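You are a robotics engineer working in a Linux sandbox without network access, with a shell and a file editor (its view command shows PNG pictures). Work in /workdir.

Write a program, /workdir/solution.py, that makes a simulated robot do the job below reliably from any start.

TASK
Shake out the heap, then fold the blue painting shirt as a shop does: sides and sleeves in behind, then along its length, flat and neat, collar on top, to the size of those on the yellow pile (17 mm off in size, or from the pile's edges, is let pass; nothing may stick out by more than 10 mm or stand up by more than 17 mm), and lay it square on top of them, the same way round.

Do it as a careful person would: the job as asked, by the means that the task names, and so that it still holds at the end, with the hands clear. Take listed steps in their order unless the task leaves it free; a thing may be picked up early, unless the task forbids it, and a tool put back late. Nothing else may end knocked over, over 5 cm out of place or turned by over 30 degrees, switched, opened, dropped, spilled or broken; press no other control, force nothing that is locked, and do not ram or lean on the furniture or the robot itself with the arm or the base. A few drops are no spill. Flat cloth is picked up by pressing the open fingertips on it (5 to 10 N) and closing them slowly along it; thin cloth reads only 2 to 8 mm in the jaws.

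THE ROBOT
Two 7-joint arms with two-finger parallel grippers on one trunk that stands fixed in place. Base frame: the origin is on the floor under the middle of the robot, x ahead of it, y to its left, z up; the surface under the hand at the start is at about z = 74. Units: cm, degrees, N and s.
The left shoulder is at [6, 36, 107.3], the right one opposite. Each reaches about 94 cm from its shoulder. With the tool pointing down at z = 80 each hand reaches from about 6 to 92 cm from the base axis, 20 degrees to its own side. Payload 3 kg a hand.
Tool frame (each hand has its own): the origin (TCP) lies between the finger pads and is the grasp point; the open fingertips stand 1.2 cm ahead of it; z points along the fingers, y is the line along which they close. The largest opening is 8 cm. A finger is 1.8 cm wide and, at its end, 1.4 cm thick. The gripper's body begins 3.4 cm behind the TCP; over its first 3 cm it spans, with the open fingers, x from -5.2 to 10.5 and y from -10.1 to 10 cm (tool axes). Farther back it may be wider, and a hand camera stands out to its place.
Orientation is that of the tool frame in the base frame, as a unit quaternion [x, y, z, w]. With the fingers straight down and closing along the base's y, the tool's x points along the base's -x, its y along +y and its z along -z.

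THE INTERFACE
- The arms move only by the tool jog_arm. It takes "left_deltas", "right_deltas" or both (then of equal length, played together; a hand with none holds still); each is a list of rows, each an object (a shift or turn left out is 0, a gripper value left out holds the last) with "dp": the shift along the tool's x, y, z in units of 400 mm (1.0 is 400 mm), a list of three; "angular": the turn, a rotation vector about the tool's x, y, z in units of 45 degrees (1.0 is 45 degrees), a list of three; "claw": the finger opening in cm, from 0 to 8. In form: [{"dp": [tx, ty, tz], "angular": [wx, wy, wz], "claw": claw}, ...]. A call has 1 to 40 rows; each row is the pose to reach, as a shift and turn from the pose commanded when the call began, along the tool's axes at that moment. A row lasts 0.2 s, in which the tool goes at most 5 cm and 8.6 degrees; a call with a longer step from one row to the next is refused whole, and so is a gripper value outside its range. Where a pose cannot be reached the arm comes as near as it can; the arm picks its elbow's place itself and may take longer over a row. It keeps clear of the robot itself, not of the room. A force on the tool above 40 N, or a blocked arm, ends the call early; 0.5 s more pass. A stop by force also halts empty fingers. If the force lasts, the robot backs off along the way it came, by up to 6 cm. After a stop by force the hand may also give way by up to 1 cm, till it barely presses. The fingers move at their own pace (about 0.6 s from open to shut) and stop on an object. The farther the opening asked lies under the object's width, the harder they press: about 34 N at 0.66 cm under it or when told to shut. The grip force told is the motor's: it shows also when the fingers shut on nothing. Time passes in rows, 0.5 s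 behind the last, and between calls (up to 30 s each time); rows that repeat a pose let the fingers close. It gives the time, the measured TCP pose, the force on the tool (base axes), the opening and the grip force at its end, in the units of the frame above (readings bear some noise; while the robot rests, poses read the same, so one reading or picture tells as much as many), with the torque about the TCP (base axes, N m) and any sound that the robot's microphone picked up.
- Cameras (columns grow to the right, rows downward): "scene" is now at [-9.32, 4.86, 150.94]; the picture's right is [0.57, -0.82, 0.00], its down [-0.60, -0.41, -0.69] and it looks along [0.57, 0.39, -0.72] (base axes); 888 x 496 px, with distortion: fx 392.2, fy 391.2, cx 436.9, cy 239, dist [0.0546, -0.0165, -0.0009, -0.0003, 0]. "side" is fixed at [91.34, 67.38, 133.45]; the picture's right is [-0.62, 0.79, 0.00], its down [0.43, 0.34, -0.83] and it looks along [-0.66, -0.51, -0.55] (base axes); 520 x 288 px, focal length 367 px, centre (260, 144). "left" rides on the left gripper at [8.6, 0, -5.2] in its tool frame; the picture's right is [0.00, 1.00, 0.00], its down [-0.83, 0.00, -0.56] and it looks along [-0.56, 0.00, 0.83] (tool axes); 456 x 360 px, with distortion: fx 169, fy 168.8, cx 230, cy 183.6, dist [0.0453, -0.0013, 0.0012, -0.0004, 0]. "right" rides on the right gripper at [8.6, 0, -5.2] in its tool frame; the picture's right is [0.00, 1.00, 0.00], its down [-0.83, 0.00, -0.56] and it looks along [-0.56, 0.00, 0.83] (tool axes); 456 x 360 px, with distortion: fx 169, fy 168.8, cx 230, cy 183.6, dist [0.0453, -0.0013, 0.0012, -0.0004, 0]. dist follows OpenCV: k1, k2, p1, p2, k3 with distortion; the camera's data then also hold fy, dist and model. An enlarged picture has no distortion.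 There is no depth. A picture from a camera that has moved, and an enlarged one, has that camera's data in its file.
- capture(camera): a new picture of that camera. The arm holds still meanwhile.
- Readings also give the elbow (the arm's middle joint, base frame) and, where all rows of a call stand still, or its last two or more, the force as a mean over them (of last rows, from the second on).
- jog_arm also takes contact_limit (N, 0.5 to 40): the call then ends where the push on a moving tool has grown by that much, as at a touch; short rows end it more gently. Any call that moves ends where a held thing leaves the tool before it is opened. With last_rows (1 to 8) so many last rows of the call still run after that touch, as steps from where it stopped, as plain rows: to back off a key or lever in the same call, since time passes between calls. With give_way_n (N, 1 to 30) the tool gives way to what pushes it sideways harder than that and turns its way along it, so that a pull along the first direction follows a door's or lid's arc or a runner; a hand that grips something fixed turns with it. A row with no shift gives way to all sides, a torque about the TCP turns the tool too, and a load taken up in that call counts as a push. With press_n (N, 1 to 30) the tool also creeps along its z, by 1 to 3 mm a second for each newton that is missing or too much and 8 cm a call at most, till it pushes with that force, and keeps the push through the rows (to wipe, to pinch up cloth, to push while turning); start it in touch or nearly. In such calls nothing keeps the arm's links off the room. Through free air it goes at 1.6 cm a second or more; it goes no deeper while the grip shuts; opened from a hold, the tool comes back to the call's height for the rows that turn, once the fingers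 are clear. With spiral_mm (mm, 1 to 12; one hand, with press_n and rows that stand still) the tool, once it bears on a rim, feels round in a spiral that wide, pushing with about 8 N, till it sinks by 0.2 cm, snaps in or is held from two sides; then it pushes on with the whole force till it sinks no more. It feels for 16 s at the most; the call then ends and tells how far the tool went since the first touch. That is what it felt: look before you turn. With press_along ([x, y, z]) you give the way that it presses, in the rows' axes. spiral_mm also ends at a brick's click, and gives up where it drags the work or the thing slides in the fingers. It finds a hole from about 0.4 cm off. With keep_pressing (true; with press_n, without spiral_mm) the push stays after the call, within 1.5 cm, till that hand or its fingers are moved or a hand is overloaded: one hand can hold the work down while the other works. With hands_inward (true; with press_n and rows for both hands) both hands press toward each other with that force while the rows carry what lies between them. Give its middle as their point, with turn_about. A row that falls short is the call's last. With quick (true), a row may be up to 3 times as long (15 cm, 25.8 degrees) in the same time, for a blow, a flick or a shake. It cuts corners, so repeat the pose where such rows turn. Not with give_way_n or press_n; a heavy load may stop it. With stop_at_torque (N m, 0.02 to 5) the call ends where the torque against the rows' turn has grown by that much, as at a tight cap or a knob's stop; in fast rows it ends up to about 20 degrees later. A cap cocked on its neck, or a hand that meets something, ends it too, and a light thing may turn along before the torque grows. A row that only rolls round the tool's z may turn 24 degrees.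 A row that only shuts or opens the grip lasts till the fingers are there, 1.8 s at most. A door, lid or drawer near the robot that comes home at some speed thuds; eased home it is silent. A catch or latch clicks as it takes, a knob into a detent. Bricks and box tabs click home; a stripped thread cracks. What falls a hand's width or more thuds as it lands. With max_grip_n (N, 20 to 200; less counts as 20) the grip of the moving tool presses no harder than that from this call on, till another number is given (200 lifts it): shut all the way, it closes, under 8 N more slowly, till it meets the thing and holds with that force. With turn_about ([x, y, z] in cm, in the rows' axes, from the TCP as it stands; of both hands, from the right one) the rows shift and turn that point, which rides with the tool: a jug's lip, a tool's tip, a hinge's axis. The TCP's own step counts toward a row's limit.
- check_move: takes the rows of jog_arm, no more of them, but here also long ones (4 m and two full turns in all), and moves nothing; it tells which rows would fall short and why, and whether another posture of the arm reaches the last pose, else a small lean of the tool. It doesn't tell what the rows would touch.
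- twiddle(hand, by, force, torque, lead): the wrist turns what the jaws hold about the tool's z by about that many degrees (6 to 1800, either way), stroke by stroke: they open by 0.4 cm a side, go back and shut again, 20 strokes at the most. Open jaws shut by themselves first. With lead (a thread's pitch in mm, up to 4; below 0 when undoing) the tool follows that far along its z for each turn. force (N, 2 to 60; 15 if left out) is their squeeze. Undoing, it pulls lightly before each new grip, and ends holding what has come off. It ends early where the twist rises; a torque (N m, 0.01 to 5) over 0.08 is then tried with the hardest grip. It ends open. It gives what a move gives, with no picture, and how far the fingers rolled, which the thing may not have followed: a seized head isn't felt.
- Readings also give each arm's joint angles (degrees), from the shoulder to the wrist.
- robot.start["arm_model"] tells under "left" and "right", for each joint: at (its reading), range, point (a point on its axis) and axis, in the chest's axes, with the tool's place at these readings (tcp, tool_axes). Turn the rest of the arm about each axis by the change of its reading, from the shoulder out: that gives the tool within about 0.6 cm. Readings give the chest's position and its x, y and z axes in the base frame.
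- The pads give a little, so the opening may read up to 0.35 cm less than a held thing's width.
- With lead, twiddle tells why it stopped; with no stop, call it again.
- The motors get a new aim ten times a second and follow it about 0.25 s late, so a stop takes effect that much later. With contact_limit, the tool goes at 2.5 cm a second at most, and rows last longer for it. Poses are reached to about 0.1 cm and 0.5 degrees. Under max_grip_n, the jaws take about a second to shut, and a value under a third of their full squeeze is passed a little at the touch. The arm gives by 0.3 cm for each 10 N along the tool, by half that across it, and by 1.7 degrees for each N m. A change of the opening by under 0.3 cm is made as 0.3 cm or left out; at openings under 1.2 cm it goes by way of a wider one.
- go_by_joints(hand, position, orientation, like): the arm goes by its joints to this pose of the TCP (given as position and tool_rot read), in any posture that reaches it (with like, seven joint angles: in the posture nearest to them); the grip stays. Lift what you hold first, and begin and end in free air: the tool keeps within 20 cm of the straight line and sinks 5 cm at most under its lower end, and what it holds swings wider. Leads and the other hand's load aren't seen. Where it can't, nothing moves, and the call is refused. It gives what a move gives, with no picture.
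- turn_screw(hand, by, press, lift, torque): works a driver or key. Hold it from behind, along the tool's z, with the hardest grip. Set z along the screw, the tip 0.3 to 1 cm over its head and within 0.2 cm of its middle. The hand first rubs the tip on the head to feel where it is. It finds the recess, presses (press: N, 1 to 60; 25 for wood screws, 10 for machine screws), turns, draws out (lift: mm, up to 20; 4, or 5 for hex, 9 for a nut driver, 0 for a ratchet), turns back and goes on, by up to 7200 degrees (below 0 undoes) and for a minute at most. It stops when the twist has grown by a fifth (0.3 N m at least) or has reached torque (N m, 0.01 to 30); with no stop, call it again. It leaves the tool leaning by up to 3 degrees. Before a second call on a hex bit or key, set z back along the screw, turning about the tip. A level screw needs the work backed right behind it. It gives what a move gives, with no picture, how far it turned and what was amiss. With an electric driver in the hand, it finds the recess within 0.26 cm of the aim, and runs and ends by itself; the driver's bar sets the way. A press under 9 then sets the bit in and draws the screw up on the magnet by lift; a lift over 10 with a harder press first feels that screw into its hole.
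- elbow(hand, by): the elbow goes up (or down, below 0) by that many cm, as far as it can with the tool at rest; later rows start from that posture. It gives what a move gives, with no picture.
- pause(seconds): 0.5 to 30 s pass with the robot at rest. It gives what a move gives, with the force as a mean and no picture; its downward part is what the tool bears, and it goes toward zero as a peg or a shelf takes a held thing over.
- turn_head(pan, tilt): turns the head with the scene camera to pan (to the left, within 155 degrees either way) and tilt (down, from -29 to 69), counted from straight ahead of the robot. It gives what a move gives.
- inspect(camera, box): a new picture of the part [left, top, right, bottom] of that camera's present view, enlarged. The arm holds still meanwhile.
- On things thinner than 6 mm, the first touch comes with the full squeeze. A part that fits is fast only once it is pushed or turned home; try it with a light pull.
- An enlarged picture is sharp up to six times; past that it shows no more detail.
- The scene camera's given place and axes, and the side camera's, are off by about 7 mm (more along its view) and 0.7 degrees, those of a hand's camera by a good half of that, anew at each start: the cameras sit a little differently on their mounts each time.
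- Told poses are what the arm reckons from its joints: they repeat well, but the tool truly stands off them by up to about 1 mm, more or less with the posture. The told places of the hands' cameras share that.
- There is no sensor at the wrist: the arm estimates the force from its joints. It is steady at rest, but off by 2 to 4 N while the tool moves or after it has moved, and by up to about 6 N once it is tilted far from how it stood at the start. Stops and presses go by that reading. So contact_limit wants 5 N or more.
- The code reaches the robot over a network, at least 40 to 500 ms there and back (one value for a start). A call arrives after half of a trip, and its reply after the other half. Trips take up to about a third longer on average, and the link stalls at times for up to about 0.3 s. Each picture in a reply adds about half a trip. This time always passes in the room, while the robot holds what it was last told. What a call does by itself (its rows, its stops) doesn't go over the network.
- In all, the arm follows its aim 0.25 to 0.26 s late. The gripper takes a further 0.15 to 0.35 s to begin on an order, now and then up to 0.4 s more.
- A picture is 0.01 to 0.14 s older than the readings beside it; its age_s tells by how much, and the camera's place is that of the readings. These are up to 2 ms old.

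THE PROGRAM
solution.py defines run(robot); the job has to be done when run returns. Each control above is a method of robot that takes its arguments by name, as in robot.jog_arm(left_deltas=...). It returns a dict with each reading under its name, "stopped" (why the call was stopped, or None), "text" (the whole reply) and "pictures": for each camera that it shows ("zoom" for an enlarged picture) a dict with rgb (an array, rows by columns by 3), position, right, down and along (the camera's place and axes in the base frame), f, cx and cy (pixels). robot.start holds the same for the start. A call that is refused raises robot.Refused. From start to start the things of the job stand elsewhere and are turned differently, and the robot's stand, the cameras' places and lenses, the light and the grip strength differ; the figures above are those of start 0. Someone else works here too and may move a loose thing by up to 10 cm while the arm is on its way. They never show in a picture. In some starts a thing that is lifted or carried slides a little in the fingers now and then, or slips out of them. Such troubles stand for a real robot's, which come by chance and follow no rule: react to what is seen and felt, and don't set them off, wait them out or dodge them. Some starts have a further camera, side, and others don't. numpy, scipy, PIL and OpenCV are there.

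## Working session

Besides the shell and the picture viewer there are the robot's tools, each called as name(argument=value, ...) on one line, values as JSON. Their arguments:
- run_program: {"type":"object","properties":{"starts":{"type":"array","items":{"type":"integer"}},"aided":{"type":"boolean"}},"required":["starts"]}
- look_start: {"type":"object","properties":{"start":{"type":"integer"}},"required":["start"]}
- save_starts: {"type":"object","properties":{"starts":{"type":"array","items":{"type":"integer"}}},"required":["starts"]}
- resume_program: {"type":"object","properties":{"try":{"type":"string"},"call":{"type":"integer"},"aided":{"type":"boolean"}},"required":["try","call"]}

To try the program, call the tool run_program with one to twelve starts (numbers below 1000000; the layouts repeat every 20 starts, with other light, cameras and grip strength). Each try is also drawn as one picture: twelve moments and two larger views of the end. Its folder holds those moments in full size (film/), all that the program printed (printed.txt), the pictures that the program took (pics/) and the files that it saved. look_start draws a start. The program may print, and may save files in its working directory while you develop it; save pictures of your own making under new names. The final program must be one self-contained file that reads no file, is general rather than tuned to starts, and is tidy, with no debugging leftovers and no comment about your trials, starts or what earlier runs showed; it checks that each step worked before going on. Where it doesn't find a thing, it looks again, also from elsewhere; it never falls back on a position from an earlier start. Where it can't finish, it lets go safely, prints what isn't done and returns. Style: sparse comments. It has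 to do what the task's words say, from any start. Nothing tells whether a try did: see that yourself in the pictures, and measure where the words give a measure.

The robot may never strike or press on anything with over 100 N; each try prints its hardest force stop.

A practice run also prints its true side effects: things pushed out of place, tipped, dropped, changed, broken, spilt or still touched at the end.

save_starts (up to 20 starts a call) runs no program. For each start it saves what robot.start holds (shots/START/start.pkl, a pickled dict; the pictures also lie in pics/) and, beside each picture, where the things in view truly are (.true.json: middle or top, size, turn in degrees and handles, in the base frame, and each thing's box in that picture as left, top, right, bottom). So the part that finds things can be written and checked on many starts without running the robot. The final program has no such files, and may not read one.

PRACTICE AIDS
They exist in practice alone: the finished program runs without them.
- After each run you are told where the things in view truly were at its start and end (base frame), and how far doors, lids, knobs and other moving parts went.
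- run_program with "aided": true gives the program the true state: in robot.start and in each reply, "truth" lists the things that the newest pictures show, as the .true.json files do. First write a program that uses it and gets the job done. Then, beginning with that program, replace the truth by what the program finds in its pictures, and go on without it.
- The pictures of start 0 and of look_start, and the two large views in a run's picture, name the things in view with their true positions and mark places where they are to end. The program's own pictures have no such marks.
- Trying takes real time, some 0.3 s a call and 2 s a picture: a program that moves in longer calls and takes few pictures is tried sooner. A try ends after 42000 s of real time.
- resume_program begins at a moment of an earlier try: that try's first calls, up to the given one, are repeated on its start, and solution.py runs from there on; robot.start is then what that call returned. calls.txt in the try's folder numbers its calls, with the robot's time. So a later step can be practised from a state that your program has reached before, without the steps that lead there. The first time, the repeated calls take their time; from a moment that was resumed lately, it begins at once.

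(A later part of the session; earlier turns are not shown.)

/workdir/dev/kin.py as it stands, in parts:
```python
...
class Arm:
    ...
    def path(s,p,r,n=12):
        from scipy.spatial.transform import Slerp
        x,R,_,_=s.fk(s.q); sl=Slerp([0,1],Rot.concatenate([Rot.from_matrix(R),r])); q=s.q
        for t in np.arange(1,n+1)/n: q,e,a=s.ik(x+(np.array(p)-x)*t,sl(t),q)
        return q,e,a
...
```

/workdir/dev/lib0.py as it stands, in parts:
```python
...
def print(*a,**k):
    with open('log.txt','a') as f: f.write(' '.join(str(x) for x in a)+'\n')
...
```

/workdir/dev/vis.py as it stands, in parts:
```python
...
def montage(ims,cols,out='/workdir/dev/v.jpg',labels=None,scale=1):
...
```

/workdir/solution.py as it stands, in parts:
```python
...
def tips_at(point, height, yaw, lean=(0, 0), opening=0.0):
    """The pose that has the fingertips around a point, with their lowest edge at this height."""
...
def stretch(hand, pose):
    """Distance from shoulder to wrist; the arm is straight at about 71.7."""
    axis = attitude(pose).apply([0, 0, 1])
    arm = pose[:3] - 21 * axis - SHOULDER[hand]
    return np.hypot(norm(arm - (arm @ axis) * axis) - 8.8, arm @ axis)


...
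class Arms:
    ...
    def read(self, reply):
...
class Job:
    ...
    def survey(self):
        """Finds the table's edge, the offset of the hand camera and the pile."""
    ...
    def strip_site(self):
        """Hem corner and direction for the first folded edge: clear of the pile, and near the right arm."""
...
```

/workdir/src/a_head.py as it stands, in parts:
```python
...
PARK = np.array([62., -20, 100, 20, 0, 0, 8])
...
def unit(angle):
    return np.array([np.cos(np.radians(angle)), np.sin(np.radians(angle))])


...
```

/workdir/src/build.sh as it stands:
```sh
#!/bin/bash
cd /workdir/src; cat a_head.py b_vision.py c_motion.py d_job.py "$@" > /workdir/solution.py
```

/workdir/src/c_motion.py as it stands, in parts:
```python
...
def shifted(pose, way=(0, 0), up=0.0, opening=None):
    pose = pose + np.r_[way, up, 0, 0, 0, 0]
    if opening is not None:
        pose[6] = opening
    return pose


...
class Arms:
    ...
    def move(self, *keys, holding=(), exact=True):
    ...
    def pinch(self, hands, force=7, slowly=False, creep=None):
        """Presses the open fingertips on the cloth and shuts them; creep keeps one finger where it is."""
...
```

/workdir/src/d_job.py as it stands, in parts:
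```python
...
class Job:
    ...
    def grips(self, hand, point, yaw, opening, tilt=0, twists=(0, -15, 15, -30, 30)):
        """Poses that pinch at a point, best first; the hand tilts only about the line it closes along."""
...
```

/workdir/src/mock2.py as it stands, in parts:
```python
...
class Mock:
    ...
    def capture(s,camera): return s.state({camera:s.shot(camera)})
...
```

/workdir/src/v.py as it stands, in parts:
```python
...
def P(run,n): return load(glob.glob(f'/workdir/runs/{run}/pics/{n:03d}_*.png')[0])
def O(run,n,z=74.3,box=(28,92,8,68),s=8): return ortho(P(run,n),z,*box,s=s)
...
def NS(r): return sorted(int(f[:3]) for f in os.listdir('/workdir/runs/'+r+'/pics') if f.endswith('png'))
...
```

```bash
cd /workdir/src; python3 - <<'E'
from v import *
a,b='015_start9','016_start9'
B=(30,86,8,64)
ims=[O(a,98,box=B,s=7),P(a,105)['rgb'],P(a,108)['rgb'],O(a,111,box=B,s=7),P(a,118)['rgb'],P(a,120)['rgb'],O(a,126,box=B,s=7),P(b,105)['rgb'],P(b,107)['rgb'],O(b,111,box=B,s=7)]
montage(ims,4)
E
```

```text
(no output)
```

View /workdir/dev/v.jpg

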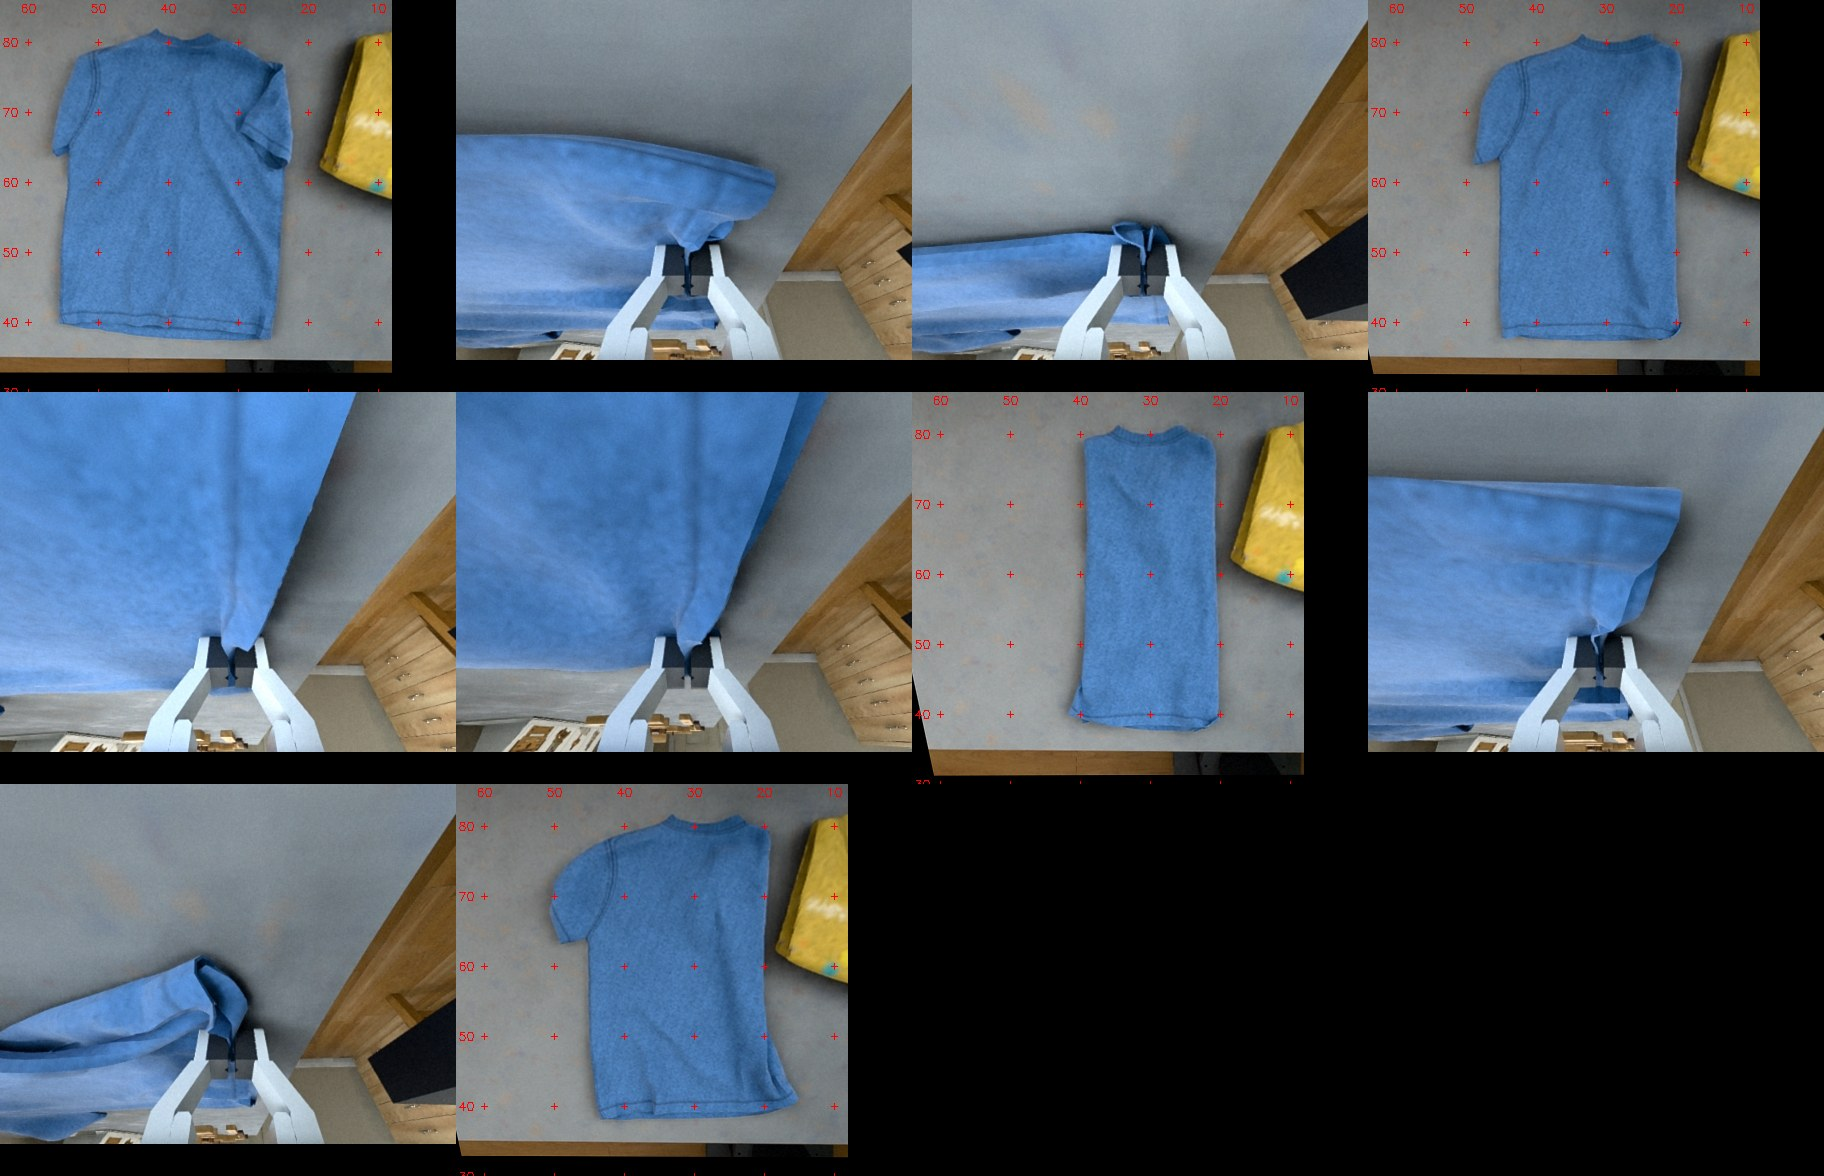

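```bash
cd /workdir/src; cat > y_pin.py <<'E'

SNAP = {}


def stage(robot):
    job = Job(robot)
    job.front = 34.6
    arms = job.arms
    arms.move({'right': shifted(PARK, (-10, 0))}, exact=False)
    def hem_x(y):
        return np.interp(y, [25, 32, 40, 55], [37.6, 37.8, 38.3, 39.8])
    # y, inset, yaw, opening, force, creep way
    for y, inset, yaw, opening, force, creep in ((32.5, 1.5, 0, 5, 10, None), (48, 1.2, -45, 4.5, 9, 45), (40, 0.3, 0, 5, 10, None),
                                                 (32.5, 1.0, 30, 5, 9, None), (47, 2.5, 0, 7.5, 10, None), (39, 2, 0, 4, 18, None)):
        point = np.array([hem_x(y) + inset, y])
        grip = job.grips('left', point, yaw, opening)[0]
        print('VARIANT', y, inset, yaw, opening, force, creep)
        arms.move({'left': shifted(grip, up=6)}, {'left': shifted(grip, up=0.7)})
        try:
            arms.pinch(['left'], force, slowly=True, creep={'left': unit(creep)} if creep else None)
        except Setback as s:
            print(s)
        low = arms.pose['left']
        arms.move({'left': shifted(low, up=5)})
        robot.capture(camera='left')
        arms.move({'left': shifted(low, up=0.3)}, {'left': shifted(low, up=0.3, opening=opening)}, {'left': shifted(low, up=0.3, opening=opening)},
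                  {'left': shifted(low, up=0.3, opening=opening)}, {'left': shifted(low, up=5, opening=opening)})
E
./build.sh z_dev.py y_pin.py
```

```text
(no output)
```

resume_program(try="007_start9", call=62, aided=true)

```text
start 9: the program ran to its end; ended at 187 s after 31 calls; force stops 1, the hardest at 41 N; side effects: none; picture: runs/021_start9/film.png
truly, at the start (base frame, cm): blue painting shirt middle [56.6, 37.8, 77.0], its own corners (two of the hem, then the upper outer ends) [[63.7, 38.6, 74.2], [58.2, 37.9, 74.1], [53.0, 47.9, 74.1], [62.6, 30.2, 74.1]], the middle of its top edge [48.0, 40.4, 74.4], 20% lying open; folded yellow painting shirt middle [68.7, 7.2, 77.1], turned -106.0 degrees
truly, at the end (base frame, cm): blue painting shirt middle [58.8, 39.3, 74.6], its own corners (two of the hem, then the upper outer ends) [[34.3, 29.7, 75.4], [38.4, 52.1, 74.5], [68.0, 51.0, 74.1], [64.5, 29.1, 76.0]], the middle of its top edge [78.8, 36.5, 74.4], 81% lying open; orange paint pan middle [54.0, -19.5, 74.7], turned -89.0 degrees; beige paint pan middle [54.0, -24.7, 74.7], turned -87.0 degrees; teal paint pan middle [60.5, -19.5, 74.7], turned -86.0 degrees; pink paint pan middle [60.5, -24.7, 74.7], turned -93.0 degrees; blue paint pan middle [54.0, -29.9, 74.7], turned -94.0 degrees; grey paint pan middle [60.5, -29.9, 74.7], turned -91.0 degrees; brown paint pan middle [67.0, -19.5, 74.7], turned -92.0 degrees; yellow paint pan middle [67.0, -24.7, 74.7], turned -90.0 degrees; black paint pan middle [67.0, -29.9, 74.7], turned -88.0 degrees; purple paint pan middle [73.5, -19.5, 74.7], turned -89.0 degrees; green paint pan middle [73.5, -24.7, 74.7], turned -87.0 degrees; red paint pan middle [73.5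, -29.9, 74.7], turned -94.0 degrees; keeper bar middle [54.0, -47.5, 75.3], turned -90.0 degrees; bar rest middle [54.0, -47.5, 74.4], turned -90.0 degrees; folded yellow painting shirt middle [69.1, 7.0, 77.1], turned -106.0 degrees
=532  | l [38.8,32.4,76.3] w4.95 F[-1,1,0] q[3,-38,1] | r [51.9,-19.9,100.1] w8.00 F[0,0,1] q[27,3,50] 
#18 t=154.1 r=612 pinch | l [38.9,32.5,75.5] w0.38 F[0,-1,8] q[0,-39,-1] | r [51.9,-20.0,100.1] w8.00 F[-1,0,1] q[27,3,50] 
#19 t=155.1 r=636  | l [38.7,32.5,80.2] w0.38 F[-2,1,0] q[28,-19,8] | r [52.0,-19.9,100.1] w8.00 F[0,0,1] q[27,3,50] 
  #20 capture left 
     truth corners=[[35.3,30.2,79.9],[72.8,22.9,75.7],[76.9,52.7,74.9],[38.2,53.7,74.5]] own_corners=[[36.2,29.5,80.4],[38.5,53.0,75.3],[68.9,51.2,74.1],[64.7,29.0,76.0]] neck=[79.0,36.2,74.4] top_z=81.1
#21 t=162.7 r=759  | l [39.0,32.5,80.4] w5.03 F[-1,1,0] q[32,-22,8] | r [52.0,-19.9,100.1] w8.00 F[-1,0,1] q[27,3,50] 
VARIANT 47 2.5 0 7.5 10 None
#22 t=164.4 r=767  | l [41.5,47.0,76.3] w7.53 F[0,0,0] q[16,-44,8] | r [51.9,-20.0,100.1] w8.00 F[-1,-1,0] q[27,3,50] 
#23 t=176.8 r=943 pinch | l [41.6,46.9,75.5] w0.49 F[0,1,8] q[12,-47,6] | r [51.9,-20.0,100.1] w8.00 F[-1,-1,0] q[27,3,50] 
#24 t=177.8 r=959  | l [41.5,47.0,80.1] w0.49 F[-2,-1,-1] q[30,-29,12] | r [52.0,-19.9,100.1] w8.00 F[-1,0,0] q[27,3,50] 
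  #25 capture left 
     truth corners=[[34.2,29.9,74.3],[72.8,23.1,75.7],[75.9,52.9,75.0],[38.7,48.2,78.3]] own_corners=[[34.4,29.6,75.4],[38.5,47.7,76.3],[68.0,51.0,74.1],[64.6,29.1,76.0]] neck=[78.8,36.5,74.4] top_z=81.6
#26 t=180.3 r=991  | l [41.7,46.9,80.5] w7.48 F[0,2,0] q[32,-27,13] | r [52.0,-19.9,100.1] w8.00 F[-1,0,0] q[27,3,50] 
VARIANT 39 2 0 4 18 None
#27 t=181.7 r=998  | l [40.2,38.9,76.2] w3.99 F[0,1,1] q[12,-52,5] | r [51.9,-20.0,100.1] w8.00 F[-2,-1,0] q[27,3,50] 
#28 t=183.0 r=1016 pinch | l [40.3,39.0,75.6] w3.19 F[-2,1,4] q[8,-56,4] | r [52.0,-20.0,100.1] w8.00 F[-1,-1,0] q[27,3,50] stopped in row 3 (left hand): the force on the tool passed its limit at 41 N (the readings are from after the stop); the commanded pose is now the measured one
a move was stopped: stopped in row 3 (left hand): the force on the tool passed its limit at 41 N (the readings are from after the stop); the commanded pose is now the measured one
#29 t=184.2 r=1026  | l [40.2,38.9,80.4] w3.49 F[0,0,0] q[33,-29,10] | r [51.9,-20.0,100.1] w8.00 F[-2,-1,0] q[27,3,50] 
  #30 capture left 
     truth corners=[[34.3,29.7,75.4],[72.8,23.2,75.7],[76.0,52.9,74.9],[38.4,52.1,74.5]] own_corners=[[34.3,29.7,75.4],[38.4,52.1,74.5],[68.0,51.0,74.1],[64.5,29.1,76.0]] neck=[78.8,36.5,74.4] top_z=77.6
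#31 t=186.6 r=1046  | l [40.3,39.0,80.6] w4.00 F[-1,3,0] q[33,-28,11] | r [52.0,-19.9,100.1] w8.00 F[0,-1,2] q[27,3,50]
```

```bash
cd /workdir/src; cut -c1-200 ../runs/021_start9/printed.txt | sed 's/| r .*//' | head -32; python3 - <<'E'
from v import *
r='021_start9'
montage([P(r,n)['rgb'] for n in NS(r)],3)
E
```

```text
#1 t=112.3 r=8  | l [66.4,42.0,110.3] w8.00 F[-3,0,1] q[8,-4,96] 
VARIANT 32.5 1.5 0 5 10 None
#2 t=115.2 r=26  | l [39.4,32.6,76.1] w4.99 F[-1,1,0] q[-1,-19,0] 
#3 t=119.0 r=118 pinch | l [39.4,32.5,75.5] w0.38 F[-6,3,22] q[-2,-19,-2] 
#4 t=119.9 r=145  | l [39.3,32.6,80.1] w0.38 F[-1,1,1] q[12,-12,7] 
  #5 capture left 
     truth corners=[[36.6,29.2,75.7],[75.6,23.6,75.6],[76.9,53.1,74.8],[38.3,52.8,74.5]] own_corners=[[37.0,28.8,76.6],[38.7,51.9,75.1],[69.0,51.1,74.1],[66.9,28.9,76.1]] neck=[80.1,37.4,74.6] top_z=8
#6 t=122.7 r=198  | l [39.5,32.5,80.4] w4.99 F[-1,1,1] q[16,-12,8] 
VARIANT 48 1.2 -45 4.5 9 45
#7 t=125.0 r=208  | l [40.4,48.0,76.2] w4.50 F[-2,0,0] q[5,-21,4] 
#8 t=127.9 r=257 pinch | l [41.8,49.3,75.5] w0.36 F[-3,1,10] q[4,-21,4] 
#9 t=128.8 r=278  | l [41.8,49.3,80.2] w0.34 F[1,2,0] q[15,-14,12] 
  #10 capture left 
     truth corners=[[36.8,26.5,74.2],[75.7,23.7,75.6],[76.8,53.2,74.8],[38.4,52.6,79.2]] own_corners=[[37.0,26.8,75.3],[39.2,52.2,80.0],[68.9,51.2,74.1],[66.9,28.8,76.0]] neck=[80.0,37.5,74.6] top_z=8
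#11 t=131.1 r=314  | l [41.8,49.4,80.5] w4.53 F[0,0,0] q[17,-14,12] 
VARIANT 40 0.3 0 5 10 None
#12 t=133.3 r=322  | l [38.6,39.9,76.1] w5.03 F[0,1,1] q[-1,-27,-1] 
#13 t=143.3 r=460 pinch | l [38.6,40.0,75.5] w0.38 F[1,2,3] q[-4,-27,-2] 
#14 t=144.3 r=475  | l [38.6,40.0,80.1] w0.38 F[-2,2,-2] q[17,-15,7] 
  #15 capture left 
     truth corners=[[35.9,29.5,74.2],[74.8,23.4,75.7],[76.8,53.2,74.8],[38.1,52.4,74.5]] own_corners=[[36.1,29.6,75.3],[38.4,51.8,75.3],[68.9,51.2,74.1],[66.2,28.9,76.0]] neck=[79.8,37.1,74.5] top_z=8
#16 t=146.8 r=511  | l [38.6,39.9,80.6] w4.95 F[0,1,0] q[24,-17,8] 
VARIANT 32.5 1.0 30 5 9 None
#17 t=149.4 r=532  | l [38.8,32.4,76.3] w4.95 F[-1,1,0] q[3,-38,1] 
#18 t=154.1 r=612 pinch | l [38.9,32.5,75.5] w0.38 F[0,-1,8] q[0,-39,-1] 
#19 t=155.1 r=636  | l [38.7,32.5,80.2] w0.38 F[-2,1,0] q[28,-19,8] 
  #20 capture left 
     truth corners=[[35.3,30.2,79.9],[72.8,22.9,75.7],[76.9,52.7,74.9],[38.2,53.7,74.5]] own_corners=[[36.2,29.5,80.4],[38.5,53.0,75.3],[68.9,51.2,74.1],[64.7,29.0,76.0]] neck=[79.0,36.2,74.4] top_z=8
#21 t=162.7 r=759  | l [39.0,32.5,80.4] w5.03 F[-1,1,0] q[32,-22,8] 
VARIANT 47 2.5 0 7.5 10 None
#22 t=164.4 r=767  | l [41.5,47.0,76.3] w7.53 F[0,0,0] q[16,-44,8] 
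#23 t=176.8 r=943 pinch | l [41.6,46.9,75.5] w0.49 F[0,1,8] q[12,-47,6] 
```

View /workdir/dev/v.jpg

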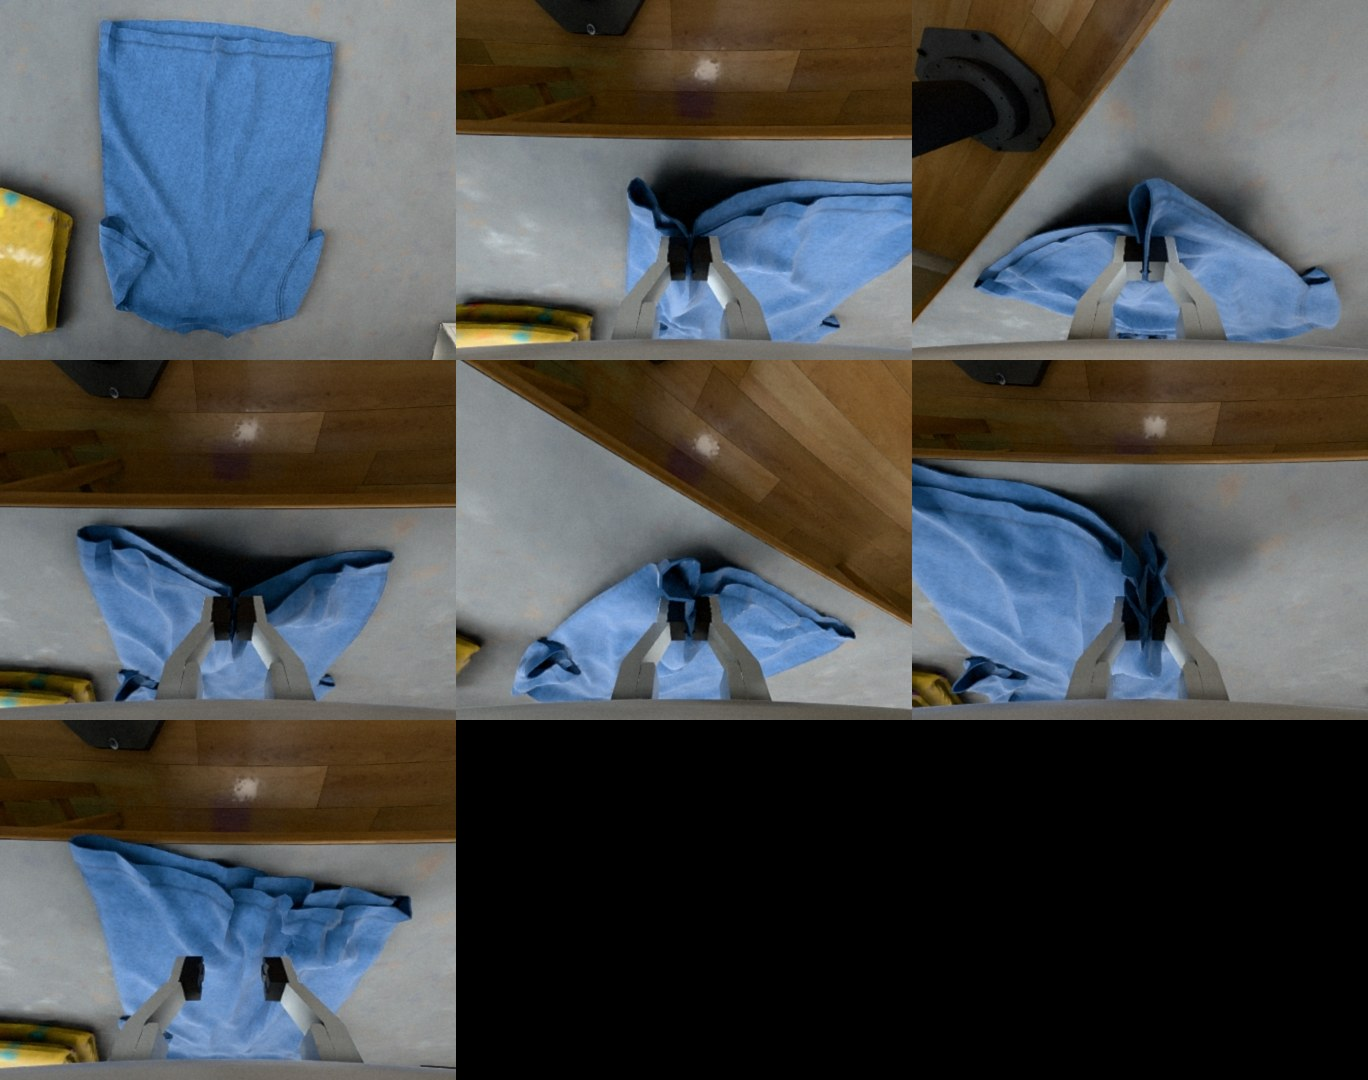

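```bash
cd /workdir/src; cat ed.py t3.py; ./build.sh; cat > /tmp/reach.py <<'E'
import sys; sys.path.insert(0,'/workdir/src'); sys.path.insert(0,'/workdir/dev')
from mock2 import *
g={}; exec(compile(open('/workdir/solution.py').read(),'solution.py','exec'),g); globals().update({k:g[k] for k in ('unit','stretch','tips_at','Job')})
for k in range(20):
    m=Mock(k); j=Job(m); j.survey(); c,w=j.strip_site()
    p=c+1.5*unit(w)+16.5*unit(w+90); out=[]
    for tw in (0,15,30,45):
        l=next((l for l in range(0,60) if stretch('right',tips_at(p,74.3,w+tw,l*unit(w+tw),5))<70.7),None); out.append(l)
    print(k,np.round(j.pile.centre),round(j.pile.facing),c.round(1),w,p.round(1),out)
E
python3 /tmp/reach.py
```

```text
def sub(f,a,b):
    s=open(f).read(); assert s.count(a)==1,(f,a,s.count(a)); open(f,'w').write(s.replace(a,b))
def between(f,a,b,new):
    s=open(f).read(); i=s.index(a); j=s.index(b,i) if b else len(s); open(f,'w').write(s[:i]+new+s[j:])
from mock2 import *
g={}; exec(compile(open('/workdir/solution.py').read(),'solution.py','exec'),g)
m=Mock(9); m.neck=(np.array([81.,39]),0); m.set(FLAT,True); g['run'](m); print(m.warn)
0 [59. 10.] 23 [37.5 22.8] 2 [38.4 39.3] [30, 16, 13, 11]
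1 [68.  9.] 4 [36.8 20.2] 0 [38.3 36.8] [7, 5, 4, 3]
2 [57.  4.] -31 [36.8 20. ] 0 [38.3 36.5] [5, 4, 3, 3]
3 [64.  8.] -2 [36.8 20. ] 0 [38.3 36.5] [5, 4, 3, 3]
4 [51.  3.] 3 [36.8 20. ] 0 [38.3 36.5] [5, 4, 3, 3]
5 [64.  7.] 3 [36.8 20. ] 0 [38.3 36.5] [5, 4, 3, 3]
6 [51.  2.] -11 [36.8 20. ] 0 [38.3 36.5] [5, 4, 3, 3]
7 [62. -1.] 6 [36.8 20. ] 0 [38.3 36.5] [5, 4, 3, 3]
8 [58. 10.] -17 [36.8 22.5] 0 [38.3 39. ] [31, 15, 12, 10]
9 [69.  7.] -16 [36.8 20. ] 0 [38.3 36.5] [5, 4, 3, 3]
10 [63.  6.] 5 [36.8 20. ] 0 [38.3 36.5] [5, 4, 3, 3]
11 [64.  0.] 3 [36.8 20. ] 0 [38.3 36.5] [5, 4, 3, 3]
12 [51.  1.] -7 [36.8 20. ] 0 [38.3 36.5] [5, 4, 3, 3]
13 [66.  7.] -27 [36.8 21.2] 0 [38.3 37.8] [15, 9, 7, 6]
14 [62.  2.] -1 [36.8 20. ] 0 [38.3 36.5] [5, 4, 3, 3]
15 [64.  7.] 13 [36.8 20. ] 0 [38.3 36.5] [5, 4, 3, 3]
16 [58.  7.] -3 [36.8 20. ] 0 [38.3 36.5] [5, 4, 3, 3]
17 [63.  9.] 23 [37.5 21.5] 2 [38.4 38. ] [17, 10, 8, 7]
18 [61.  8.] -11 [36.8 20. ] 0 [38.3 36.5] [5, 4, 3, 3]
19 [65.  1.] -11 [36.8 20. ] 0 [38.3 36.5] [5, 4, 3, 3]
```

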